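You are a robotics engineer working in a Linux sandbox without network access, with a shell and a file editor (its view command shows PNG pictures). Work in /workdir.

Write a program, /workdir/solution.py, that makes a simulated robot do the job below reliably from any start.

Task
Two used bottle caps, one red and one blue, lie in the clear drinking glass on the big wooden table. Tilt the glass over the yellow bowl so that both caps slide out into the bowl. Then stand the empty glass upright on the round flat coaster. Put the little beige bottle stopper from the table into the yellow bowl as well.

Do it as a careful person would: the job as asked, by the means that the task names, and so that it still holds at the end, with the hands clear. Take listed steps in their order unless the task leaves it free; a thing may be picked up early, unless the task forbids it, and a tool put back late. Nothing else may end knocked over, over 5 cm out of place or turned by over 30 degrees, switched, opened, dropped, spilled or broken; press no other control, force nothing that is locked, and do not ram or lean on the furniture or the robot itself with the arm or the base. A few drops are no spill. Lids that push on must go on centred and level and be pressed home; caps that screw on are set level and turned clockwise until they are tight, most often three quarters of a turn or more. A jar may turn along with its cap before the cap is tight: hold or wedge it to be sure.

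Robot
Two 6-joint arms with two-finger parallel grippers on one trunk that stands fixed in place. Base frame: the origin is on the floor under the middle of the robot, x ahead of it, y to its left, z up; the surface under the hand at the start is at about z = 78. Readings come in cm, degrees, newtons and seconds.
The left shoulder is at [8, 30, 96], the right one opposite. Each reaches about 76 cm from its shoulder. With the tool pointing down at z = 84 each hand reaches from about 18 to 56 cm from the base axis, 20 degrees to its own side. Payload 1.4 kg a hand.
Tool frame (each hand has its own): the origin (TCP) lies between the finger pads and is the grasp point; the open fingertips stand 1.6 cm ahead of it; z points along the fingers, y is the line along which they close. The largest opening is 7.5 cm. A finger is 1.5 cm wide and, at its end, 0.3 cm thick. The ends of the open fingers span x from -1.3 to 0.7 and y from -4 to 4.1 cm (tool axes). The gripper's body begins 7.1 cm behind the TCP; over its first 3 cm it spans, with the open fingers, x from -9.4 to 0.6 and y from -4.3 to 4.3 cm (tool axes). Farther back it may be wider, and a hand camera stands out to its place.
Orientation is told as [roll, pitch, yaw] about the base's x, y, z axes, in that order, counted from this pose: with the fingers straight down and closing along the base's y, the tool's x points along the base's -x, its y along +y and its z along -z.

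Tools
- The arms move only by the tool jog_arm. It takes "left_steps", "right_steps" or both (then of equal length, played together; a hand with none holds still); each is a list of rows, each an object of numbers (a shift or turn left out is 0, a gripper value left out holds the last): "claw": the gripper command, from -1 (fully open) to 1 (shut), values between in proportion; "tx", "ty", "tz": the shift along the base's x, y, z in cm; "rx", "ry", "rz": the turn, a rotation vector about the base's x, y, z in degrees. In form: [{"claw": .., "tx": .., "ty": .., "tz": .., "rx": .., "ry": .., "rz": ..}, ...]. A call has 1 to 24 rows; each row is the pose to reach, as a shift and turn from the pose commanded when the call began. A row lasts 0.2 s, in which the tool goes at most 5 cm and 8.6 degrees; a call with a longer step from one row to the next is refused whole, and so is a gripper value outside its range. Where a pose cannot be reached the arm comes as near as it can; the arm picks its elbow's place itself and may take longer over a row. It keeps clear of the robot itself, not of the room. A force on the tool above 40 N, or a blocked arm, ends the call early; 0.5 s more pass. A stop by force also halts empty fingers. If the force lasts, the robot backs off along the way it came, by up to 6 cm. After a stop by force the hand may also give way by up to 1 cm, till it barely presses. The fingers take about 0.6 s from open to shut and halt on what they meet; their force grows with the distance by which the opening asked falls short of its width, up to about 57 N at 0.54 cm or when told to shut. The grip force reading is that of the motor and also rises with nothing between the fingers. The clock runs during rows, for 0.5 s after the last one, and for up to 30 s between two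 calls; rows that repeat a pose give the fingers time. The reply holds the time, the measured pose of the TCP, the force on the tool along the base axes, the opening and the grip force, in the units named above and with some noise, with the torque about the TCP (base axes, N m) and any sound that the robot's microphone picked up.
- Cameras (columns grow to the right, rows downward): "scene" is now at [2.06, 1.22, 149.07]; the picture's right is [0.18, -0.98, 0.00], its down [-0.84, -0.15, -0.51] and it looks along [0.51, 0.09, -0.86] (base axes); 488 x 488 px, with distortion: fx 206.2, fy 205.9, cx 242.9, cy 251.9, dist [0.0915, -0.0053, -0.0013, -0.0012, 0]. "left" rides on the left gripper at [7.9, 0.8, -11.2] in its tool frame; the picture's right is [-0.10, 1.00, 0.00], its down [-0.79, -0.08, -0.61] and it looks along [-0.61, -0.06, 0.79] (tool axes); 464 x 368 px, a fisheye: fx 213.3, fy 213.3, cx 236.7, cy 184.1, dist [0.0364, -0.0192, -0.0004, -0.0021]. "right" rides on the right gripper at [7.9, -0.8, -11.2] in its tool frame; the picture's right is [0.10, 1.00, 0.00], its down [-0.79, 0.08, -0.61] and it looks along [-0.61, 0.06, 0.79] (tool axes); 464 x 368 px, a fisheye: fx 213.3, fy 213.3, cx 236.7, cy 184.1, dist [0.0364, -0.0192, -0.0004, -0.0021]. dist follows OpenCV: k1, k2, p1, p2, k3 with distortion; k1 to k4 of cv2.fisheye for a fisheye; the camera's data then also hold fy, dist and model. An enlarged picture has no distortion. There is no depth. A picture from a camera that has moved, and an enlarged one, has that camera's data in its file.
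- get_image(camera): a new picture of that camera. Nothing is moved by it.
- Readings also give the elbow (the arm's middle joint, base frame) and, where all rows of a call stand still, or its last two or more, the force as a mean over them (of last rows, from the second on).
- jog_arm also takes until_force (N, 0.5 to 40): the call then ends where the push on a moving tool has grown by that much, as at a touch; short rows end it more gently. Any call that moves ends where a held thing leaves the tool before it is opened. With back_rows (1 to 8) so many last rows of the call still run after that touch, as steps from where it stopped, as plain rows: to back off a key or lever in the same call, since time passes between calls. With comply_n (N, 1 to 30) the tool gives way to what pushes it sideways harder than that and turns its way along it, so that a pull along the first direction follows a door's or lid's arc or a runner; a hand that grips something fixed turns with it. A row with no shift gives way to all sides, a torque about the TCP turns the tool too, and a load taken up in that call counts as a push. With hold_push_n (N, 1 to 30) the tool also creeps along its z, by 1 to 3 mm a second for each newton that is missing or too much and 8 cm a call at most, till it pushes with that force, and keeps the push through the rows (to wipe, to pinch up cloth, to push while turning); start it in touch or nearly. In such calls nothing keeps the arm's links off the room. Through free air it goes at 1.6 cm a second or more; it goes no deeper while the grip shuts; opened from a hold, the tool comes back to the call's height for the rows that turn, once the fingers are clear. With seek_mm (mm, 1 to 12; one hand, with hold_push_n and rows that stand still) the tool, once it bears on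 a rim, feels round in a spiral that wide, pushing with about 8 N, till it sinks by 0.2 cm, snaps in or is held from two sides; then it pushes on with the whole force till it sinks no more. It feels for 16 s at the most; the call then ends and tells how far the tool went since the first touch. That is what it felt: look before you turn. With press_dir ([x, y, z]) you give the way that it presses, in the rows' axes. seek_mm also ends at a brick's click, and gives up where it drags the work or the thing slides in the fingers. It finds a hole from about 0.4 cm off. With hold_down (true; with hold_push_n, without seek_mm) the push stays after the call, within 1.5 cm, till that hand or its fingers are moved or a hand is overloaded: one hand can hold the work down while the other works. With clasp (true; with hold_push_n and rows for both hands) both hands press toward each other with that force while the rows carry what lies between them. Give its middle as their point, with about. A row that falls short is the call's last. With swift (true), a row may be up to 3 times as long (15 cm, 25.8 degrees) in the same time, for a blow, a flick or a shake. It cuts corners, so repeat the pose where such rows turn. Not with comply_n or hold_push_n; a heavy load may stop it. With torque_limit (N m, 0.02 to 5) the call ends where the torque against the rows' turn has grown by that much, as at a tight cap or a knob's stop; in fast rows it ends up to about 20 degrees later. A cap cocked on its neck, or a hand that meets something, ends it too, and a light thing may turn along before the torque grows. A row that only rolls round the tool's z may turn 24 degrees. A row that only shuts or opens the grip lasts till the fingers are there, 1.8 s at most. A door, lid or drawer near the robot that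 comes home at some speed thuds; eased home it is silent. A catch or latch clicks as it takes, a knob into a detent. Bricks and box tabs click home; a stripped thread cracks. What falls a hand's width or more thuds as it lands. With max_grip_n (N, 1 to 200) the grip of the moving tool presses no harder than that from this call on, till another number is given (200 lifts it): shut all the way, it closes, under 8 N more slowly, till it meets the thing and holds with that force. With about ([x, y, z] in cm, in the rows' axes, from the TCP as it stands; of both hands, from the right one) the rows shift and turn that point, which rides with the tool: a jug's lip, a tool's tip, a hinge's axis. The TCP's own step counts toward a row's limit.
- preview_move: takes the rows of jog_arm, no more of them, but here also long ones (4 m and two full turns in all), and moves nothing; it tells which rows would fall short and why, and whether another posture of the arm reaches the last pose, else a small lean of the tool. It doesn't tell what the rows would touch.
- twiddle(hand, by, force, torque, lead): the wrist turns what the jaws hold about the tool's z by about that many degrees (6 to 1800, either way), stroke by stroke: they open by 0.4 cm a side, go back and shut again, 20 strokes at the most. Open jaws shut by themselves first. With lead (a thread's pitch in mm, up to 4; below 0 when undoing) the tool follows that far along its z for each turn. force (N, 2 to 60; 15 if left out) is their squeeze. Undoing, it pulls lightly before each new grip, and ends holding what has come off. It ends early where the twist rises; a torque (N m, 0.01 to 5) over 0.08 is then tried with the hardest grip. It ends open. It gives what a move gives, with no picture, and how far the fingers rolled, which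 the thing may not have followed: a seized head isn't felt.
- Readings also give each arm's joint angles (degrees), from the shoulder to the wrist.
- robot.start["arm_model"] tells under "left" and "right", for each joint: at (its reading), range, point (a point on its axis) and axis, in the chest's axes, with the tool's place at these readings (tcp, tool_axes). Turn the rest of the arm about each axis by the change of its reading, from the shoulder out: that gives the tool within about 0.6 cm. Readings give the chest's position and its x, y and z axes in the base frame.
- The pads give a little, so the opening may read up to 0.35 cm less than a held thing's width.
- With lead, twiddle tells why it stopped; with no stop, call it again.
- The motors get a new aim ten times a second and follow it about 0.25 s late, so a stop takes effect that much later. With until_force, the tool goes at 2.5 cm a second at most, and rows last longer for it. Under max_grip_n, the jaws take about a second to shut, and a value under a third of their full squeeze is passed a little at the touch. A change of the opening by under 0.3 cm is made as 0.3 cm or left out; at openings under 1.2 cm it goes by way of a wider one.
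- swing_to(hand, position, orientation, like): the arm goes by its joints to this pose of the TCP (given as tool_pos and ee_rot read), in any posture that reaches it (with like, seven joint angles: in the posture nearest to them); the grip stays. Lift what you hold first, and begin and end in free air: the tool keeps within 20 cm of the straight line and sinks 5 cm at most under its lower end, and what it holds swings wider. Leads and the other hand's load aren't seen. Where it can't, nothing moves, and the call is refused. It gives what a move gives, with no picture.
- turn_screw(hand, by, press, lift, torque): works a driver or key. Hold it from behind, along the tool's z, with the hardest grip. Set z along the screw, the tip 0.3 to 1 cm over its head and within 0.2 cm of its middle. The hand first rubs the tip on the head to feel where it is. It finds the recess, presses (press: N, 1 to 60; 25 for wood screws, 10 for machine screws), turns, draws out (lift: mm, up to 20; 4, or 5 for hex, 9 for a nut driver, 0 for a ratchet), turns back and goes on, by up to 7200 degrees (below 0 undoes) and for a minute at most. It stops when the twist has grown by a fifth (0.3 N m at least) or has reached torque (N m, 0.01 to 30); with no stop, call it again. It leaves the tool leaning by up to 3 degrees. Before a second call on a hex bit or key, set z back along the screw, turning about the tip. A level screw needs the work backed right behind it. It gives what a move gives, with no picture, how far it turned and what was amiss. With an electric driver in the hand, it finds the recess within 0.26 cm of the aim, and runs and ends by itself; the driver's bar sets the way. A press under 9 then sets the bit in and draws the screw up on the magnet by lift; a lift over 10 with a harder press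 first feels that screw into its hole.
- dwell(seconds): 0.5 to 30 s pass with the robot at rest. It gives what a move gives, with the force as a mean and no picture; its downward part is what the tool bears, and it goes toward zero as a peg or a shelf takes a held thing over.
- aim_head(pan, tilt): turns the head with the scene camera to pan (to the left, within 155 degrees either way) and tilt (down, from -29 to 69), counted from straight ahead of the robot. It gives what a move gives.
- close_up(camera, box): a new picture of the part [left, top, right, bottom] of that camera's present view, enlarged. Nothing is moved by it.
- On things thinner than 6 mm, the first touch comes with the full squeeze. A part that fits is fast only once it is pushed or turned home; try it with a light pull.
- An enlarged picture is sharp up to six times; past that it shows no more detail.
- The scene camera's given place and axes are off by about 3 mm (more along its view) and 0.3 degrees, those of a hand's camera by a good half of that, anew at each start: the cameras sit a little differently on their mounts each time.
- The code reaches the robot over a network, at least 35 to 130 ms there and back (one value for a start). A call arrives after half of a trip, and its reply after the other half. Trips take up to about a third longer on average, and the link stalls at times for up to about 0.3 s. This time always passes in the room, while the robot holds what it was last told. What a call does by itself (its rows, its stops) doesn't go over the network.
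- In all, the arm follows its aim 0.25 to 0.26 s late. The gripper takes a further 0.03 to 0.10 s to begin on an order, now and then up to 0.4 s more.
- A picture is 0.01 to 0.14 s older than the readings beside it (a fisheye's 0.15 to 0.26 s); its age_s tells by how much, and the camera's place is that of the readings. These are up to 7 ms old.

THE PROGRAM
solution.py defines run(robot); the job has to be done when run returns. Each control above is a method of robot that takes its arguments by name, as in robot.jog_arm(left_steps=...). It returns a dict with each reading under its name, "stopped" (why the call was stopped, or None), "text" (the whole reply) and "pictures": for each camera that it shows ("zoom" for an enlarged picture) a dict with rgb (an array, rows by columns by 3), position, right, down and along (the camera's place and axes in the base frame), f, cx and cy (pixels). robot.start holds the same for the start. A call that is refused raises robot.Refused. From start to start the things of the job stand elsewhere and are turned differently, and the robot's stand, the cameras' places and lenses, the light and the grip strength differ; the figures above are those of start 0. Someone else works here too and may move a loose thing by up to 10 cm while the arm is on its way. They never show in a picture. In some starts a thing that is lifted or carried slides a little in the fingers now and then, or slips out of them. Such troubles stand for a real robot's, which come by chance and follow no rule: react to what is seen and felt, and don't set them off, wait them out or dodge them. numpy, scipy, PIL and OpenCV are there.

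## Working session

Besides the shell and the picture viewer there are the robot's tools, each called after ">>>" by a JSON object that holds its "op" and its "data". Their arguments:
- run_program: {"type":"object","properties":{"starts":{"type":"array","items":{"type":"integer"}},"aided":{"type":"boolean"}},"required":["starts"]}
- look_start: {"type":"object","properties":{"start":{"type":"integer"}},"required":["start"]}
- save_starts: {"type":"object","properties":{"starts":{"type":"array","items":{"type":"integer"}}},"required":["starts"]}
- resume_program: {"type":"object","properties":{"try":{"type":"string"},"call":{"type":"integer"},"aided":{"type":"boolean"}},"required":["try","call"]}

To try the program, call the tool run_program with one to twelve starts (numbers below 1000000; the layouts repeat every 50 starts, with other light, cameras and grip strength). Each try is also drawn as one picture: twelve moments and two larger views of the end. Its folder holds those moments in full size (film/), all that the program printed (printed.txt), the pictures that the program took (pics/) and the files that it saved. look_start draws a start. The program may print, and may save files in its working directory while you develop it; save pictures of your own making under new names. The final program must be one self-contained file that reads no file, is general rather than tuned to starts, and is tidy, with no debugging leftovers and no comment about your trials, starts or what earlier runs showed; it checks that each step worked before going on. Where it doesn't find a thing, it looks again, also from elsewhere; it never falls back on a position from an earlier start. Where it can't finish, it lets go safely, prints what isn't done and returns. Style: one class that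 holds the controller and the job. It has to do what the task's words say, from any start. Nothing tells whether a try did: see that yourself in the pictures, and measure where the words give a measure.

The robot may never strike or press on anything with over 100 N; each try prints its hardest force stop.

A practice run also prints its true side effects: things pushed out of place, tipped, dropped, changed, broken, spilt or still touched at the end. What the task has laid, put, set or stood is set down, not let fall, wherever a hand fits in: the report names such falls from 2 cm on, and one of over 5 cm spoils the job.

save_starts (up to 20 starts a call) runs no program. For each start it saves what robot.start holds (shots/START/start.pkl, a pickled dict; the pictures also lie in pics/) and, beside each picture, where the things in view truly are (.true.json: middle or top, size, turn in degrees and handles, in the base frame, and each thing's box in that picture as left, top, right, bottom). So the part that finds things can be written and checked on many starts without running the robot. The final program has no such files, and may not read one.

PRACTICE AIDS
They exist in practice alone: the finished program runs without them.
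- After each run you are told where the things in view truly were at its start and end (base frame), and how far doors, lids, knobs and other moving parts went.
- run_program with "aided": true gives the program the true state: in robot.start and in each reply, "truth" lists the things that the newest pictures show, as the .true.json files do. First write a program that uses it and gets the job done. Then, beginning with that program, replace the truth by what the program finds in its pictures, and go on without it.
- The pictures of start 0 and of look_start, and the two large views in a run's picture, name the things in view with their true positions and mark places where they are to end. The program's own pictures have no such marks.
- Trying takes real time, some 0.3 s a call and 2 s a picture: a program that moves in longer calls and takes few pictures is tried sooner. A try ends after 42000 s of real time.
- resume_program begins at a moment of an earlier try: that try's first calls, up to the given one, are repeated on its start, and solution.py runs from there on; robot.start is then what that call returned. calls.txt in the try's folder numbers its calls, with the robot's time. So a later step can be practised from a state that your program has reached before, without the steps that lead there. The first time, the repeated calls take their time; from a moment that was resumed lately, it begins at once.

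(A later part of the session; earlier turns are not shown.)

```bash
cd /workdir && wc -l main.py && sed -n 1,420p main.py
```

```text
1187 main.py
"""Pour two bottle caps from a glass into a bowl, stand the glass on a coaster and
put a cork into the bowl.

The head camera finds the things and maps the grain of the table top. Matching a
hand camera's picture with that map tells where the hand truly is. Poses are 4 x 4
matrices in the base frame, lengths are in cm and angles in degrees.
"""
import functools
import itertools

import cv2
import numpy as np
from scipy.optimize import least_squares
from scipy.spatial.transform import Rotation

HANDS = ("left", "right")
CAPS = ("red cap", "blue cap")
TABLE = 78.0
# Things as solids of revolution: radius at the foot, radius at the top, height.
SOLIDS = {
    "glass": (2.5, 3.35, 9.3),
    "bowl": (4.4, 7.35, 6.1),
    "coaster": (4.7, 4.7, 0.6),
    "cork": (1.1, 1.1, 3.8),
    **dict.fromkeys(CAPS, (1.55, 1.55, 0.6)),
}
BOWL_FLOOR = 0.45
# The colour class of each opaque thing.
COLOUR = {"bowl": "yellow", "coaster": "tan", "cork": "tan", "red cap": "red", "blue cap": "blue"}
# The least score at which a thing counts as found.
FOUND = {"glass": 0.33, "bowl": 0.3, "coaster": 0.4, "cork": 0.55, **dict.fromkeys(CAPS, 0.45)}
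OPENING = 7.5
# Joint angles out of the head camera's way; and, without the first, high over the table.
PARKED = np.array([-35.0, 0.0, 70.0, 60.0, 90.0, 0.0])
LOOKOUT = np.array([35.0, 50.0, 80.0, 90.0, 0.0])
# How far each joint trails its command; and, for each cm of the tool's lever about it,
# how much farther it trails and how far it sags under the glass.
FRICTION = np.array([0.2, 0.0, 0.2, 0.35, 0.2, 0.25])
DRAG = np.array([0.0, 0.015, 0.006, 0.004, 0.034, 0.0])
SAG = np.array([0.0, 0.009, 0.012, 0.063, 0.067, 0.0])
# The map of the table top: its corner, the side of a cell and its size in cells.
MAP_CORNER, CELL, MAP_SIZE = np.array([15.0, -70.0]), 0.125, (720, 1120)


# ---------------------------------------------------------------- geometry

def shift(x=0.0, y=0.0, z=0.0):
    pose = np.eye(4)
    pose[:3, 3] = x, y, z
    return pose


def turn(axis, angle):
    """The turn about the x, y or z axis."""
    i, j = {"x": (1, 2), "y": (2, 0), "z": (0, 1)}[axis]
    pose = np.eye(4)
    pose[i, i] = pose[j, j] = np.cos(np.radians(angle))
    pose[j, i] = np.sin(np.radians(angle))
    pose[i, j] = -pose[j, i]
    return pose


def apply(pose, points):
    return np.asarray(points, float) @ pose[:3, :3].T + pose[:3, 3]


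def difference(start, end):
    """The shift and the rotation vector that lead from one pose to another."""
    spin = Rotation.from_matrix(end[:3, :3] @ start[:3, :3].T).as_rotvec(degrees=True)
    return np.r_[end[:3, 3] - start[:3, 3], spin]


def displaced(pose, change):
    """The pose, shifted and turned about its own origin."""
    result = pose.copy()
    result[:3, 3] += change[:3]
    result[:3, :3] = Rotation.from_rotvec(change[3:], degrees=True).as_matrix() @ pose[:3, :3]
    return result


def as_row(change):
    return dict(zip(("tx", "ty", "tz", "rx", "ry", "rz"), change.tolist()))


def row_count(change, step, angle):
    return int(max(np.linalg.norm(change[:3]) / step, np.linalg.norm(change[3:]) / angle)) + 1


def tilt_of(pose):
    return np.degrees(np.arccos(np.clip(pose[2, 2], -1, 1)))


@functools.lru_cache(maxsize=None)
def solid_points(name, rings=2, count=24):
    """Points on the wall of a thing that stands at the origin."""
    foot, top, height = SOLIDS[name]
    angle = np.linspace(0, 2 * np.pi, count, endpoint=False)
    return np.vstack([
        np.c_[r * np.cos(angle), r * np.sin(angle), np.full(count, z)]
        for r, z in zip(np.linspace(foot, top, rings), np.linspace(0, height, rings))])


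def lying_points(name, direction):
    """Points on the wall of a cylinder that lies on the origin, with its axis in this direction."""
    radius, _, height = SOLIDS[name]
    return apply(shift(z=radius) @ turn("z", direction) @ turn("y", 90) @ shift(z=-height / 2), solid_points(name))


@functools.lru_cache(maxsize=None)
def hand_points(gap):
    """Points on the fingers, the gripper's body and the camera, in the tool frame."""
    points = []
    for z in np.linspace(1.6, -7.1, 10):
        edge = np.interp(-z, [-1.6, 2.5, 3.6, 4.5, 5.8], [-0.6, -3.9, -6.0, -8.0, -8.9])
        thick = np.interp(-z, [-1.6, 5.8], [0.3, 2.7])
        across = np.linspace(edge, 0.7, int((0.7 - edge) / 1.5) + 2)
        faces = [gap / 2, -gap / 2, gap / 2 + thick, -gap / 2 - thick]
        points += itertools.product(across, faces, [z])
    points += itertools.product(np.linspace(-9.4, 0.6, 7), np.linspace(-4.3, 4.3, 7), [-7.1, -9.0])
    points += [(-4.4 + 3.2 * np.cos(a), 3.2 * np.sin(a), z)
               for a in np.arange(10) * np.pi / 5 for z in np.arange(-10.0, -21.0, -2.0)]
    points += itertools.product(np.arange(-1.0, 8.0, 1.5), [-1.0, 1.0], [-11.3, -12.7])
    points += itertools.product([6.9, 8.6, 10.3], [-2.1, 0.0, 2.1], [-10.5, -12.1, -13.7])
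    return np.array(points)


def distance_to(name, place, points):
    """Signed distance of points from a standing thing; the bowl is hollow."""
    foot, top, height = SOLIDS[name]
    r = np.hypot(points[:, 0] - place[0], points[:, 1] - place[1])
    z = points[:, 2] - place[2]
    if name == "bowl":
        along = np.clip(((r - foot) * (top - foot) + z * height) / ((top - foot) ** 2 + height ** 2), 0, 1)
        return np.hypot(r - foot - along * (top - foot), z - along * height) - 0.3
    out, over = r - top, z - height
    return np.where((out > 0) & (over > 0), np.hypot(out, over), np.maximum(out, over))


# ---------------------------------------------------------------- pictures

def camera_pose(picture):
    pose = shift(*picture["position"])
    axes = np.column_stack([picture[key] for key in ("right", "down", "along")])
    pose[:3, :3] = Rotation.from_matrix(axes).as_matrix()
    return pose


def project(picture, points):
    """Pixels of points of the base frame; those far off the lens's axis get -1."""
    local = apply(np.linalg.inv(picture["pose"]), points)
    x, y, z = local[..., 0], local[..., 1], local[..., 2]
    visible = z > 0.4 * np.linalg.norm(local, axis=-1)
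    u, v = x / np.maximum(z, 1e-3), y / np.maximum(z, 1e-3)
    r2 = u * u + v * v + 1e-12
    if picture.get("model") == "fisheye":
        angle = np.arctan(np.sqrt(r2))
        gain = angle * np.polyval([*picture["dist"][::-1], 1], angle ** 2) / np.sqrt(r2)
        u, v = u * gain, v * gain
    elif picture.get("model") == "radial":
        k1, k2, p1, p2, k3 = picture["dist"]
        gain = np.polyval([k3, k2, k1, 1], r2)
        u, v = (u * gain + 2 * p1 * u * v + p2 * (r2 + 2 * u * u),
                v * gain + p1 * (r2 + 2 * v * v) + 2 * p2 * u * v)
    pixels = np.stack([picture["cx"] + picture["f"] * u,
                       picture["cy"] + picture.get("fy", picture["f"]) * v], -1)
    return np.where(visible[..., None], pixels, -1.0)


def level_grid(corner, size, z, cell=CELL):
    x, y = np.meshgrid(*[c + cell * np.arange(n) for c, n in zip(corner, size)], indexing="ij")
    return np.dstack([x, y, np.full_like(x, z)])


def sample(picture, layer, points):
    """The values of a picture's layer at a grid of points; zero where it doesn't reach."""
    pixels = project(picture, points).astype(np.float32)
    return cv2.remap(layer.astype(np.float32), pixels[..., 0], pixels[..., 1], cv2.INTER_LINEAR)


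def through(picture, points, z):
    """Where the camera's rays through points meet the level z."""
    eye = picture["pose"][:3, 3]
    rays = np.asarray(points, float) - eye
    return eye + rays * (z - eye[2]) / np.minimum(rays[..., 2:], -1e-3)


def silhouette(picture, points):
    """The mask of the pixels that the hull of these points covers."""
    pixels = project(picture, points)
    mask = np.zeros(picture["rgb"].shape[:2], np.uint8)
    pixels = pixels[(pixels != -1).any(axis=1)]
    if len(pixels):
        cv2.fillConvexPoly(mask, cv2.convexHull(pixels.round().astype(np.int32)), 1)
    return mask > 0


def layers(picture):
    """Brightness and colour classes, taken relative to the wood in the same picture."""
    rgb = cv2.GaussianBlur(picture["rgb"].astype(np.float32), (0, 0), 0.9) + 4
    warm, sallow = np.log(rgb[..., 0] / rgb[..., 1]), np.log(rgb[..., 1] / rgb[..., 2])
    lit = rgb.max(axis=2) > 45
    likely = lit & (warm > 0.15) & (sallow < 0.8 * warm + 0.08) & (sallow > -0.1)
    usual = [np.median(a[likely]) if likely.sum() > 500 else b for a, b in ((warm, 0.37), (sallow, 0.2))]
    warm, sallow = warm - usual[0], sallow - usual[1]
    yellow = sallow - 0.6 * warm
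    grey = np.log(picture["rgb"].astype(np.float32) @ np.float32([0.3, 0.5, 0.2]) + 8)
    return {
        "grey": grey,
        "ruddy": warm - 0.12 * sallow,
        "wood": lit & (abs(yellow) < 0.135) & (warm > -0.22) & (warm < 0.3),
        "tan": (yellow >= 0.135) & (yellow < 0.48) & (warm > -0.27) & (rgb[..., 0] > 30),
        "yellow": lit & (yellow >= 0.42) & (warm > -0.3),
        "red": lit & (warm > 0.33) & (sallow < 0.5 * warm - 0.12),
        "blue": lit & (warm + sallow < -0.95),
    }


def grain(grey, valid):
    """The fine pattern of the wood with even contrast."""
    weight = valid.astype(np.float32)

    def blur(values, sigma):
        return (cv2.GaussianBlur(values * weight, (0, 0), sigma)
                / (cv2.GaussianBlur(weight, (0, 0), sigma) + 1e-4))

    detail = blur(grey, 0.9) - blur(grey, 7)
    return np.clip(detail / (np.sqrt(blur(detail ** 2, 14)) + 0.004), -3, 3) * weight


def peak(scores):
    """The best score and its place in cells, interpolated."""
    _, best, _, (j, i) = cv2.minMaxLoc(scores)
    place = np.array([i, j], float)
    if not (0 < i < scores.shape[0] - 1 and 0 < j < scores.shape[1] - 1):
        return 0.0, place
    for k, (a, b) in enumerate([(scores[i - 1, j], scores[i + 1, j]), (scores[i, j - 1], scores[i, j + 1])]):
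        place[k] += (b - a) / (2 * (2 * best - a - b) + 1e-9)
    return best, place


def outline_kernels(offsets, band):
    """Two sets of weights: for a band just inside the hull of these points and one just outside."""
    half = int((abs(offsets).max() + band) / CELL) + 2
    hull = cv2.convexHull((offsets[:, ::-1] / CELL * 4 + half * 4 + 1.5).round().astype(np.int32))
    body = cv2.fillConvexPoly(np.zeros((8 * half + 4,) * 2, np.uint8), hull, 1)
    depth = (cv2.distanceTransform(body, cv2.DIST_L2, 5)
             - cv2.distanceTransform(1 - body, cv2.DIST_L2, 5)) * CELL / 4
    bands = (depth > 0) & (depth < band), (depth <= 0) & (depth > -band)
    return [cv2.resize(np.float32(16 * b / b.sum()), (2 * half + 1,) * 2, interpolation=cv2.INTER_AREA)
            for b in bands]


def outline_scores(picture, colour, points, centre, reach):
    """How well a solid, given by points about its foot, fits a colour's outline at the cells around a centre."""
    evidence = 2 * np.float32(picture[colour]) - (
        picture[colour] | picture["wood"] | picture["tan"] | picture["yellow"])
    level, cells = TABLE + points[:, 2].max() * 0.6, int(reach / CELL)
    offsets = through(picture, np.r_[centre[:2], TABLE] + points, level)[:, :2] - centre[:2]
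    if abs(offsets).max() > 25:
        return np.zeros((2 * cells + 1,) * 2, np.float32)
    kernels = outline_kernels(offsets, 0.9 if abs(points[:, :2]).max() > 3 else 0.5)
    margin = cells + len(kernels[0]) // 2
    seen = sample(picture, evidence, level_grid(centre[:2] - margin * CELL, [2 * margin + 1] * 2, level))
    inside, outside = [cv2.matchTemplate(seen, kernel, cv2.TM_CCORR) for kernel in kernels]
    return np.minimum((inside - outside) / 2, np.minimum(inside, -outside) + 0.15)


def rim_scores(picture, centre, reach):
    """How well the thin dark ring of a standing glass's rim shows at the cells around a centre."""
    _, radius, height = SOLIDS["glass"]
    cells, half = int(reach / CELL), int(radius / CELL) + 4
    grid = level_grid(centre[:2] - (cells + half) * CELL, [2 * (cells + half) + 1] * 2, centre[2] + height)
    grey = sample(picture, picture["grey"], grid)
    dark = cv2.morphologyEx(grey, cv2.MORPH_BLACKHAT, cv2.getStructuringElement(cv2.MORPH_ELLIPSE, (7, 7)))
    off = abs(np.hypot(*np.mgrid[-half:half + 1, -half:half + 1]) * CELL - (radius - 0.11))
    ring, beside = np.exp(-(off / 0.1) ** 2), np.exp(-((off - 0.42) / 0.1) ** 2)
    kernel = (ring / ring.sum() - beside / beside.sum()).astype(np.float32)
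    return cv2.matchTemplate(np.clip(dark / 0.35, 0, 1), kernel, cv2.TM_CCORR)


def best_place(scores, centre):
    """The best of the scores around a centre, and its place on the centre's level."""
    score, at = peak(scores)
    return score, centre + [*(at - len(scores) // 2) * CELL, 0]


def find(picture, name, centre, reach, lying=False, taken=()):
    """Score (1 for a perfect fit), place and direction of a thing; the direction is None unless it lies.

    In doubt the thing is taken to lie or stand as `lying` says. It is not sought in the
    circles (middle, radius) that are `taken`.
    """
    if name == "glass":
        return (*best_place(rim_scores(picture, centre, reach), centre), None)
    shapes = {None: solid_points(name)}
    if name == "cork":
        shapes.update({direction: lying_points(name, direction) for direction in range(0, 180, 15)})
    rough = outline_scores(picture, COLOUR[name], shapes[None], centre, reach)
    cells = level_grid(centre[:2] - len(rough) // 2 * CELL, rough.shape, TABLE)
    fits, taken = [], list(taken)
    for _ in range(3):
        while taken:
            middle, radius = taken.pop()
            rough[np.linalg.norm(cells - middle, axis=2) < radius] = 0
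        spot = best_place(rough, centre)[1]
        fits += [(*best_place(outline_scores(picture, COLOUR[name], points, spot, 2.5), spot), direction)
                 for direction, points in shapes.items()]
        taken.append((spot, 3.0))
    return max(fits, key=lambda fit: fit[0] + 0.15 * ((fit[2] is not None) == lying))


def on_table(picture, place):
    """Whether the table top surrounds a place."""
    top = picture["wood"] | picture["tan"] | picture["yellow"]
    return sample(picture, top, level_grid(place[:2] - 5, (21, 21), TABLE, 0.5)).mean() > 0.7


def line_directions(grey):
    """For each pixel the direction of the edge or thin line there, as a vector of twice its angle."""
    def slope(sigma, dx, dy, scale):
        return cv2.Sobel(cv2.GaussianBlur(grey, (0, 0), sigma), cv2.CV_32F, dx, dy, scale=scale)

    x, y = slope(0.7, 1, 0, 0.125), slope(0.7, 0, 1, 0.125)
    xx, yy, xy = slope(0.9, 2, 0, 0.25), slope(0.9, 0, 2, 0.25), slope(0.9, 1, 1, 0.25)
    field = 0
    for parts, noise in (([y * y - x * x, -2 * x * y, x * x + y * y], 0.008),
                         ([yy * yy - xx * xx, -2 * xy * (xx + yy), xx * xx + yy * yy + 2 * xy * xy], 0.006)):
        tensor = cv2.GaussianBlur(np.dstack(parts), (0, 0), 0.7)
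        field = field + tensor[..., :2] / (tensor[..., 2:] + noise ** 2) / 2
    return field


@functools.lru_cache(maxsize=None)
def glass_lines():
    """Short strokes on and beside the walls and rim of a glass seen along x, and their weights."""
    def wall(side, out, z):
        radius = np.interp(z, [0.5, 4.2, 9.3], [2.5, 2.93, 3.25]) + out
        return -0.15 * radius, side * radius, z

    def rim(up, angle):
        return 3.27 * np.cos(angle), 3.27 * np.sin(angle), 9.4 + up

    strokes = [(wall(side, out, z), wall(side, out, z + 0.1), weight / 36)
               for side in (-1, 1) for z in np.linspace(0.6, 8.8, 12)
               for out, weight in ((-0.25, 0.5), (0.0, 0.5), (0.4, -1.0))]
    strokes += [(rim(up, angle), rim(up, angle + 0.03), weight / 48)
                for half in (0, np.pi) for angle in half + np.linspace(-1.1, 1.1, 8)
                for up, weight in ((-0.4, -0.5), (0.0, 1.0), (0.4, -0.5))]
    return np.array([stroke[:2] for stroke in strokes]), np.array([stroke[2] for stroke in strokes])


def glass_is_at(picture, place):
    """Whether a view from the side shows the glass's outline at place, and no better one around it."""
    strokes, weights = glass_lines()
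    field, eye = line_directions(picture["grey"]), picture["pose"][:2, 3]
    distance = np.linalg.norm(place[:2] - eye)
    bearing = np.degrees(np.arctan2(*(place[:2] - eye)[::-1]))
    farther = np.arange(max(12.0 - distance, -10.0), 10.0, 0.6)
    ray = strokes + np.outer(distance + farther, [1, 0, 0])[:, None, None]
    best, there = 0.25, False
    for swing in np.arange(-32.0, 32.1, 0.5):
        pixels = project(picture, apply(shift(*eye, TABLE) @ turn("z", bearing + swing), ray)).astype(np.float32)
        seen = cv2.remap(field, pixels[:, :, 0].copy(), None, cv2.INTER_LINEAR)
        angle = 2 * np.arctan2(*(pixels[:, :, 1] - pixels[:, :, 0]).T[::-1]).T
        scores = (seen[..., 0] * np.cos(angle) + seen[..., 1] * np.sin(angle)) @ weights
        if scores.max() > best:
            best = scores.max()
            there = abs(np.radians(swing)) * distance < 0.7 and abs(farther[scores.argmax()]) < 2.3
    return there


def patch_area(picture, mask):
    """The area in square cm of a mask's largest solid patch, taken to lie on the table."""
    count, labels = cv2.connectedComponents(cv2.morphologyEx(np.uint8(mask), cv2.MORPH_OPEN, np.ones((3, 3))))
    largest = max([(labels == k).sum() for k in range(1, count)] + [0])
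    return largest * ((picture["pose"][2, 3] - TABLE) / picture["f"]) ** 2


def bowl_holds(picture, place, name):
    """Whether the cork or a cap shows within the rim of the bowl at place and over its floor."""
    foot, top = np.split(solid_points("bowl"), 2)
    inside = silhouette(picture, place + top * ([1, 1, 1] if name in CAPS else [0.9, 0.9, 1]))
    inside &= silhouette(picture, place + np.vstack([foot, foot + [0, 0, 3]]) * [1.1, 1.1, 1])
    enamel = inside & picture["yellow"]
    if enamel.sum() < 100:
        return False
    if name in CAPS:
        return patch_area(picture, inside & picture[COLOUR[name]]) > 0.2
    inside &= cv2.dilate(np.uint8(picture["red"] | picture["blue"]), np.ones((7, 7))) == 0
    return patch_area(picture, inside & (picture["ruddy"] > np.median(picture["ruddy"][enamel]) + 0.05)) > 0.9


def glass_holds(picture, place, cap):
    """Whether a cap shows at the bottom of the glass that stands at place."""
    bottom = silhouette(picture, place + solid_points("glass", 4)[:48])
    return patch_area(picture, bottom & picture[COLOUR[cap]]) > 0.5


def match_grain(pattern, picture, search, step):
    """Pairs of table points, as a picture places them and as the map has them, with scores."""
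    eye = picture["pose"][:3, 3]
    height, half = eye[2] - TABLE, 16
    middle = (eye[:2] + 8 * picture["pose"][:2, 2] - MAP_CORNER) / CELL
    extent = min(30, 2.4 * height + 6) / CELL
    low = np.clip(middle - extent, 0, MAP_SIZE).astype(int)
    high = np.clip(middle + extent, 0, MAP_SIZE).astype(int)
    if (high - low).min() < 2 * (half + search):
        return np.zeros((0, 7))
    grid = level_grid(MAP_CORNER + low * CELL, high - low, TABLE)
    valid = sample(picture, cv2.erode(picture["wood"].astype(np.uint8), np.ones((5, 5))), grid) > 0.99
    valid &= np.linalg.norm(grid - eye, axis=2) < 3.4 * height
    seen = grain(sample(picture, picture["grey"], grid), valid)
    known = np.pad(pattern, search)[low[0]:, low[1]:]
    pairs = []
    for i, j in itertools.product(*[range(half, n - half, step) for n in seen.shape]):
        patch = np.s_[i - half:i + half + 1, j - half:j + half + 1]
        if valid[patch].mean() > 0.75:
            window = known[i - half:i + half + 1 + 2 * search, j - half:j + half + 1 + 2 * search]
            score, at = peak(cv2.matchTemplate(window, seen[patch], cv2.TM_CCORR_NORMED))
            if score > 0.3:
```

```bash
cd /workdir && sed -n 420,800p main.py
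```

```text
            if score > 0.3:
                pairs.append([*grid[i, j], *(grid[i, j] + [*(at - search) * CELL, 0]), score])
    return np.reshape(pairs, (-1, 7))


def fit_camera(picture, pairs, tolerance):
    """The camera's pose that most pairs agree with, and how many do."""
    start = picture["pose"]
    local = apply(np.linalg.inv(start), pairs[:, :3])
    score = pairs[:, 6]

    def misses(change):
        pose = displaced(start, change)
        return (through({"pose": pose}, apply(pose, local), TABLE) - pairs[:, 3:6])[:, :2]

    base = misses(np.zeros(6))
    slope = np.stack([(misses(0.01 * e) - base) / 0.01 for e in np.eye(6)], -1)
    prior = np.array([0.06] * 3 + [0.025] * 3)
    random, guesses = np.random.default_rng(0), []
    for _ in range(300):
        chosen = random.choice(len(pairs), 3, replace=False)
        a = slope[chosen].reshape(-1, 6)
        guesses.append(-np.linalg.solve(a.T @ a + np.diag(prior ** 2), a.T @ base[chosen].ravel()))
    guess = max(guesses, key=lambda g: score @ np.exp(-((base + slope @ g) ** 2).sum(1) / tolerance ** 2))
    change = least_squares(lambda c: np.r_[(misses(c) * score[:, None]).ravel(), 0.1 * prior * c],
                           guess, loss="cauchy", f_scale=tolerance / 4).x
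    return displaced(start, change), int((np.linalg.norm(misses(change), axis=1) < tolerance).sum())


def register(pattern, picture):
    """The true pose of the camera that took a picture of the table, or None."""
    for nod in (0, 4, -4, 8, -8):
        trial = dict(picture, pose=picture["pose"] @ turn("x", nod))
        for search, step, tolerance in ((28, 14, 0.5), (12, 14, 0.3), (5, 11, 0.2)):
            pairs = match_grain(pattern, trial, search, step)
            if len(pairs) < 8:
                break
            trial["pose"], agreeing = fit_camera(trial, pairs, tolerance)
        else:
            if agreeing >= max(14, 0.6 * len(pairs)):
                return trial["pose"]
    return None


def upright_hold(pitch, height, ahead):
    """The pose in the tool frame of a standing thing that a hand takes from behind.

    The fingers point down by pitch, and the thing's axis passes `ahead` of the TCP at `height`.
    """
    return np.linalg.inv(shift(z=height) @ turn("y", 90 + pitch) @ shift(z=-ahead))


def station(pose, way):
    """The tool's pose moved by (ahead, left, up), where ahead is the way that the hand faces."""
    return shift(*turn("z", facing(pose))[:3, :3] @ way) @ pose


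def facing(pose):
    return np.degrees(np.arctan2(-pose[0, 1], pose[1, 1]))


# The ways to hold a thing, the best first.
HOLDS = {
    "glass": [upright_hold(33, 4.2, 0.5), upright_hold(40, 3.6, 0.9), upright_hold(27, 5.5, 0.4)],
    "cork": [upright_hold(pitch, 2.4, 0.4) for pitch in (68, 58, 80, 49)],
    **dict.fromkeys(CAPS, [upright_hold(pitch, height, 1.4) for pitch, height in ((80, 0.4), (68, 0.5), (56, 0.6))]),
}
LYING_HOLDS = [upright_hold(pitch, 1.1, 1.0) for pitch in (68, 58, 80, 50)]
# Stations of the hand about the pose in which it grips or lets go.
WAYS = {
    "glass": {"above": (-9, 0, 10), "before": (-9.5, 0, 3), "close": (-6, 0, 1.8), "near": (-3.5, 0, 1),
              "over": (0, 0, 2.5), "lifted": (-1, 0, 8), "at": (0, 0, 0)},
    **dict.fromkeys(("cork", *CAPS), {"above": (-2, 0, 11), "before": (0, 0, 7), "close": (0, 0, 4),
                                      "near": (0, 0, 2.5), "over": (0, 0, 2), "at": (0, 0, 0)}),
}
# Opening around a thing, the grip's force, and the widths between which it is in the fingers.
GRIPS = {"glass": (OPENING, 40, 5.0, 6.9), "cork": (5.2, 20, 1.5, 4.2), **dict.fromkeys(CAPS, (5.0, 10, 2.2, 3.6))}
# The tilt at which the caps lie safe, and how far short of the bowl's middle the lip stays.
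POUR_START, POUR_LEAD = 58, 3.0


class Job:
    """The controller of the two arms, and the job done with it."""

    def __init__(self, robot):
        self.robot = robot
        self.state = robot.start
        self.arm = {hand: self.measure_arm(hand) for hand in HANDS}
        self.command = {hand: self.joints(hand) for hand in HANDS}
        self.heading = {hand: np.zeros(6) for hand in HANDS}
        self.trim = {hand: np.zeros(6) for hand in HANDS}
        self.error = {hand: np.zeros(6) for hand in HANDS}
        self.held = {hand: None for hand in HANDS}
        self.hold = {hand: np.eye(4) for hand in HANDS}
        self.width = {hand: 0.0 for hand in HANDS}
        self.places = {}
        self.lying = {}
        self.in_bowl = set()
        self.emptied = False
        self.view = None
        self.pattern = None

    # ------------------------------------------------------------ kinematics

    def measure_arm(self, hand):
        """Link lengths and joint ranges, from the arm's model."""
        model = self.state["arm_model"][hand]
        at = np.delete(model["at"], 2)
        base, shoulder, elbow, wrist, swivel, roll = np.delete(model["point"], 2, axis=0)
        pointing = np.array(model["axis"][6])
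        centre = roll + pointing * ((swivel - roll) @ pointing)
        forearm = wrist - elbow
        return {
            "side": 1 if hand == "left" else -1,
            "base": np.r_[base[:2], shoulder[2]] + self.state["chest position"],
            "lengths": [np.linalg.norm((shoulder - base)[:2]), np.linalg.norm(elbow - shoulder),
                        np.linalg.norm(forearm), np.linalg.norm(centre - wrist)],
            "bend": at[1] + at[2] - np.degrees(np.arctan2(np.linalg.norm(forearm[:2]), forearm[2])),
            "tool": np.array(model["tool_axes"]) @ (model["tcp"] - centre),
            "range": np.delete(model["range"], 2, axis=0).T,
        }

    def chain(self, hand, q):
        """The poses of the elbow, the two wrist joints and the tool at these joint angles."""
        arm = self.arm[hand]
        offset, upper, fore, link = arm["lengths"]
        elbow = (shift(*arm["base"]) @ turn("z", -arm["side"] * q[0]) @ shift(offset)
                 @ turn("y", q[1]) @ shift(z=upper))
        wrist = elbow @ turn("y", q[2] - arm["bend"]) @ shift(z=fore)
        swivel = wrist @ turn("y", q[3] + arm["bend"]) @ shift(z=link)
        tool = (swivel @ turn("x", arm["side"] * (90 - q[4])) @ turn("z", -arm["side"] * q[5])
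                @ shift(*arm["tool"]))
        return elbow, wrist, swivel, tool

    def pose_at(self, hand, q):
        """Where the tool truly is when the joints read q."""
        return displaced(self.chain(hand, q)[3], self.error[hand])

    def solve(self, hand, pose, margin=0.5):
        """The joint readings that bring the tool truly to pose, or None."""
        arm = self.arm[hand]
        offset, upper, fore, link = arm["lengths"]
        pose = displaced(pose, -self.error[hand])
        centre = apply(pose, -arm["tool"]) - arm["base"]
        azimuth = np.degrees(np.arctan2(centre[1], centre[0]))
        m = turn("z", -azimuth) @ pose
        pitch = (np.arctan2(m[0, 2], m[2, 2]) + np.pi / 4) % (2 * np.pi) - np.pi / 4
        out = np.hypot(*centre[:2]) - offset - link * np.sin(pitch)
        up = centre[2] - link * np.cos(pitch)
        cosine = (out ** 2 + up ** 2 - upper ** 2 - fore ** 2) / (2 * upper * fore)
        if abs(cosine) > np.cos(np.radians(6 + 3 * margin)):
            return None
        fold = np.arccos(cosine)
        q2 = np.degrees(np.arctan2(out, up) - np.arctan2(fore * np.sin(fold), upper + fore * cosine))
        q3 = np.degrees(fold) + arm["bend"]
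        q = np.array([-arm["side"] * azimuth, q2, q3, np.degrees(pitch) - q2 - q3,
                      90 + arm["side"] * np.degrees(np.arcsin(np.clip(m[1, 2], -1, 1))),
                      -arm["side"] * np.degrees(np.arctan2(m[1, 0], m[1, 1]))])
        return q if self.leeway(hand, q) >= margin else None

    def leeway(self, hand, q):
        low, high = self.arm[hand]["range"]
        return min((q - low).min(), (high - q).min())

    def joints(self, hand):
        return np.delete(self.state[hand + "_joint angles"], 2)

    def read_pose(self, hand):
        roll, pitch, yaw = self.state[hand + "_ee_rot"]
        return (shift(*self.state[hand + "_tool_pos"]) @ turn("z", yaw) @ turn("y", pitch)
                @ turn("x", roll) @ turn("y", 180))

    def pose(self, hand):
        return displaced(self.read_pose(hand), self.error[hand])

    def gap(self, hand):
        return self.state[hand + "_finger_gap"]

    # ------------------------------------------------------------ motion

    def jog(self, hand, commands, gap=None, **options):
        """Send joint angles as rows of tool poses; a stop or a lost load ends the step."""
        for first in range(0, len(commands), 24):
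            start = self.chain(hand, self.command[hand])[3]
            poses = [self.chain(hand, q)[3] for q in commands[first:first + 24]]
            claw = {} if gap is None else {"claw": float(1 - 2 * gap / OPENING)}
            rows = [dict(as_row(difference(start, pose)), **claw) for pose in poses]
            self.state = self.robot.jog_arm(**{hand + "_steps": rows}, **options)
            self.command[hand] = commands[first + len(rows) - 1]
            miss = difference(poses[-1], self.read_pose(hand))
            halted = self.state["stopped"] or np.linalg.norm(miss[:3]) > 5 or np.linalg.norm(miss[3:]) > 12
            if halted or "out of reach" in self.state["text"]:
                self.command[hand] = self.joints(hand)
                self.heading[hand], self.trim[hand] = np.zeros(6), np.zeros(6)
            if self.held[hand] and self.gap(hand) < self.width[hand] - 1.2:
                name, self.held[hand] = self.held[hand], None
                raise RuntimeError(f"the {name} slipped out of the {hand} hand")
            if halted:
                raise RuntimeError(f"the {hand} arm was held up: {self.state['stopped'] or 'it left its path'}")

    def lead(self, hand, q):
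        """By how much the command has to lead joint readings, for friction and sag."""
        height = self.chain(hand, q)[3][2, 3]
        levers = np.array([self.chain(hand, q + np.degrees(0.01) * e)[3][2, 3] - height for e in np.eye(6)]) / 0.01
        sag = SAG * levers * (self.held[hand] == "glass")
        return self.trim[hand] + sag + (FRICTION + DRAG * abs(levers)) * self.heading[hand]

    def follow(self, hand, path, gap=None):
        """Go through joint readings."""
        low, high = self.arm[hand]["range"]
        last, commands = self.joints(hand), [self.command[hand]]
        for q in path:
            moving = abs(q - last) > 0.12
            self.heading[hand] = np.where(moving, np.sign(q - last), self.heading[hand])
            last = np.where(moving, q, last)
            aim = np.clip(q + self.lead(hand, q), low + 0.2, high - 0.2)
            change = difference(self.chain(hand, commands[-1])[3], self.chain(hand, aim)[3])
            commands += list(np.linspace(commands[-1], aim, row_count(change, 4.4, 7.6) + 1)[1:])
        self.jog(hand, commands[1:] + commands[-1:], gap)

    def through_poses(self, hand, poses, gap=None):
        path = [self.solve(hand, pose) for pose in poses]
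        if any(q is None for q in path):
            raise RuntimeError(f"a pose is out of the {hand} arm's reach")
        self.follow(hand, path, gap)

    def line(self, hand, goal, step=1.5, gap=None):
        """Move the tool on a straight line."""
        start = self.pose(hand)
        change = difference(start, goal)
        shares = np.linspace(0, 1, row_count(change, step, 3 * step) + 1)[1:]
        self.through_poses(hand, [displaced(start, change * s) for s in shares], gap)

    def settle(self, hand, goal, tolerance):
        """Take out what friction has left between the readings and the goal."""
        for _ in range(4):
            miss = difference(self.pose(hand), goal)
            target = self.solve(hand, goal)
            if target is None or (np.linalg.norm(miss[:3]) < tolerance and np.linalg.norm(miss[3:]) < 1.5):
                return
            short = target - self.joints(hand)
            self.trim[hand] = np.clip(self.trim[hand] + 0.8 * short * (abs(short) > 0.12), -1.2, 1.2)
            self.follow(hand, [target])

    def align(self, hand, goal, tolerance=0.2):
        """Bring the tool to a pose near by, going by what the hand's camera last showed."""
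        miss = difference(self.pose(hand), goal)
        if np.linalg.norm(miss[:3]) > 0.5 or np.linalg.norm(miss[3:]) > 2:
            self.line(hand, goal, 0.8)
        self.settle(hand, goal, tolerance)

    def swing(self, hand, goal, gap=None):
        """Go to joint readings on an arc that stays clear of the things and above the bowl's rim."""
        start = self.joints(hand)
        ends = min(self.headroom(hand, q) for q in (start, goal))
        samples = [self.chain(hand, q)[3] for q in np.linspace(start, goal, 13)]
        count = sum(row_count(12 * difference(a, b), 2.6, 5) for a, b in zip(samples, samples[1:])) // 12
        shares = (1 - np.cos(np.linspace(0, np.pi, count + 3)[1:])) / 2
        for rise in range(0, 25, 4):
            path = [start + (goal - start) * s + np.array([0, -rise, 0, 0, 0, 0]) * np.sin(np.pi * s)
                    for s in shares]
            if min(self.headroom(hand, q) for q in path) >= min(ends - 0.3, 2.0):
                break
        self.trim[hand] = np.zeros(6)
        self.follow(hand, path, gap)

    def travel(self, hand, goal, gap=None):
        """Go by the joints to a pose in free air."""
        target = self.solve(hand, goal)
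        if target is None:
            raise RuntimeError(f"a pose is out of the {hand} arm's reach")
        self.swing(hand, target, gap)

    def rise(self, hand):
        """Lift the hand and its load above the things, drawing back where the reach ends."""
        pose = self.pose(hand)
        lift = TABLE + SOLIDS["bowl"][2] + 2.5 - apply(pose, self.load_points(hand))[:, 2].min()
        if lift > 0.5:
            inward = self.arm[hand]["base"][:2] - pose[:2, 3]
            for back in (0, 2, 4, 7):
                goal = shift(*inward * back / np.linalg.norm(inward), lift) @ pose
                if self.solve(hand, goal, 1.5) is not None:
                    return self.line(hand, goal, 1.2)

    def park(self, hand):
        """Take the arm out of the head camera's view of the table."""
        if abs(self.joints(hand) - PARKED).max() > 5:
            self.rise(hand)
            self.swing(hand, PARKED)

    def set_fingers(self, hand, gap, **options):
        self.jog(hand, [self.command[hand]] * 3, gap, **options)

    # ------------------------------------------------------------ clearance

    def load_points(self, hand):
        """Points on the hand and on what it holds, in the tool frame."""
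        if not self.held[hand]:
            return hand_points(OPENING)
        return np.vstack([hand_points(round(self.width[hand], 1)),
                          apply(self.hold[hand], solid_points(self.held[hand], 6, 16))])

    def clearance(self, points, without=()):
        """The least distance of points from the things on the table."""
        return min([distance_to(name, place, points).min()
                    for name, place in self.places.items() if name not in without] + [20.0])

    def headroom(self, hand, q):
        points = apply(self.pose_at(hand, q), self.load_points(hand))
        return min(self.clearance(points, [self.held[hand]]), points[:, 2].min() - TABLE - SOLIDS["bowl"][2])

    # ------------------------------------------------------------ seeing

    def prepared(self, picture):
        return dict(picture, pose=camera_pose(picture), **layers(picture))

    def close_up(self, centre, radius):
        """An enlarged picture of the head camera that shows a place and so much around it."""
        corners = [np.array(centre) + [x, y, 0] for x in (-radius, radius) for y in (-radius, radius)]
        pixels = project(self.view, corners)
        rows, columns = self.view["rgb"].shape[:2]
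        side = int(np.clip(np.ptp(pixels, axis=0).max(), 60, min(rows, columns)))
        middle = (pixels.min(axis=0) + pixels.max(axis=0)) / 2
        left, top = np.clip(middle - side / 2, 0, [columns - side, rows - side]).astype(int).tolist()
        reply = self.robot.close_up(camera="scene", box=[left, top, left + side, top + side])
        return self.prepared(reply["pictures"]["zoom"])

    def survey(self):
        """With the arms out of the way, map the table's grain and find the things."""
        for hand in HANDS:
            self.park(hand)
        if self.view is None:
            self.state = self.robot.aim_head(pan=0, tilt=55)
            self.view = self.prepared(self.robot.get_image(camera="scene")["pictures"]["scene"])
        centres = [np.array([52.0, y, TABLE]) for y in (32, 0, -32)]
        pictures = [self.close_up(centre, 23) for centre in centres]
        grid = level_grid(MAP_CORNER, MAP_SIZE, TABLE)
        seen = [sample(p, cv2.erode(p["wood"].astype(np.uint8), np.ones((5, 5))), grid) > 0.99 for p in pictures]
        total = sum(grain(sample(p, p["grey"], grid), valid) for p, valid in zip(pictures, seen))
        self.pattern = (total / np.maximum(sum(seen), 1)).astype(np.float32)
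        self.places, self.lying = {}, {}
        self.take_stock(pictures, centres)
        if self.missing():
            self.search()

    def missing(self):
        """The things that are neither seen nor held."""
        known = {*self.places, *self.in_bowl, *self.held.values(), *(() if self.emptied else CAPS)}
        return [name for name in SOLIDS if name not in known]

    def take_stock(self, pictures, centres):
        """Note where these pictures show the missing things: on the table, in the bowl or in the glass."""
        def within(vessel, holds, name):
            return vessel in self.places and any(holds(p, self.places[vessel], name) for p in pictures)

        for name in self.missing():
            loose = name in ("cork", *CAPS)
            taken = [(self.places[vessel], radius) for vessel, radius in (("bowl", 6.5), ("glass", 3.3))
                     if loose and vessel in self.places]
            fits = [(*find(p, name, c, 32, taken=taken), p) for p, c in zip(pictures, centres)]
            fits = [(score, place, direction) for score, place, direction, picture in fits
                    if score > FOUND[name] and (not loose or on_table(picture, place))
                    and all(np.linalg.norm(place - middle) > radius for middle, radius in taken)]
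            if fits:
                _, self.places[name], self.lying[name] = max(fits, key=lambda fit: fit[0])
            elif loose and within("bowl", bowl_holds, name):
                self.in_bowl.add(name)
            elif name in CAPS and within("glass", glass_holds, name):
                self.emptied = False

    def search(self):
        """Look for missing things from above, with the hands' cameras."""
        for hand in HANDS:
            for azimuth in (0, 25, 50, -20):
                if self.missing() and not self.held[hand]:
                    self.swing(hand, np.r_[azimuth, LOOKOUT])
                    picture = self.sight(hand)
                    if picture["sure"]:
                        self.take_stock([picture], [np.r_[self.pose(hand)[:2, 3], TABLE]])
            self.park(hand)
```

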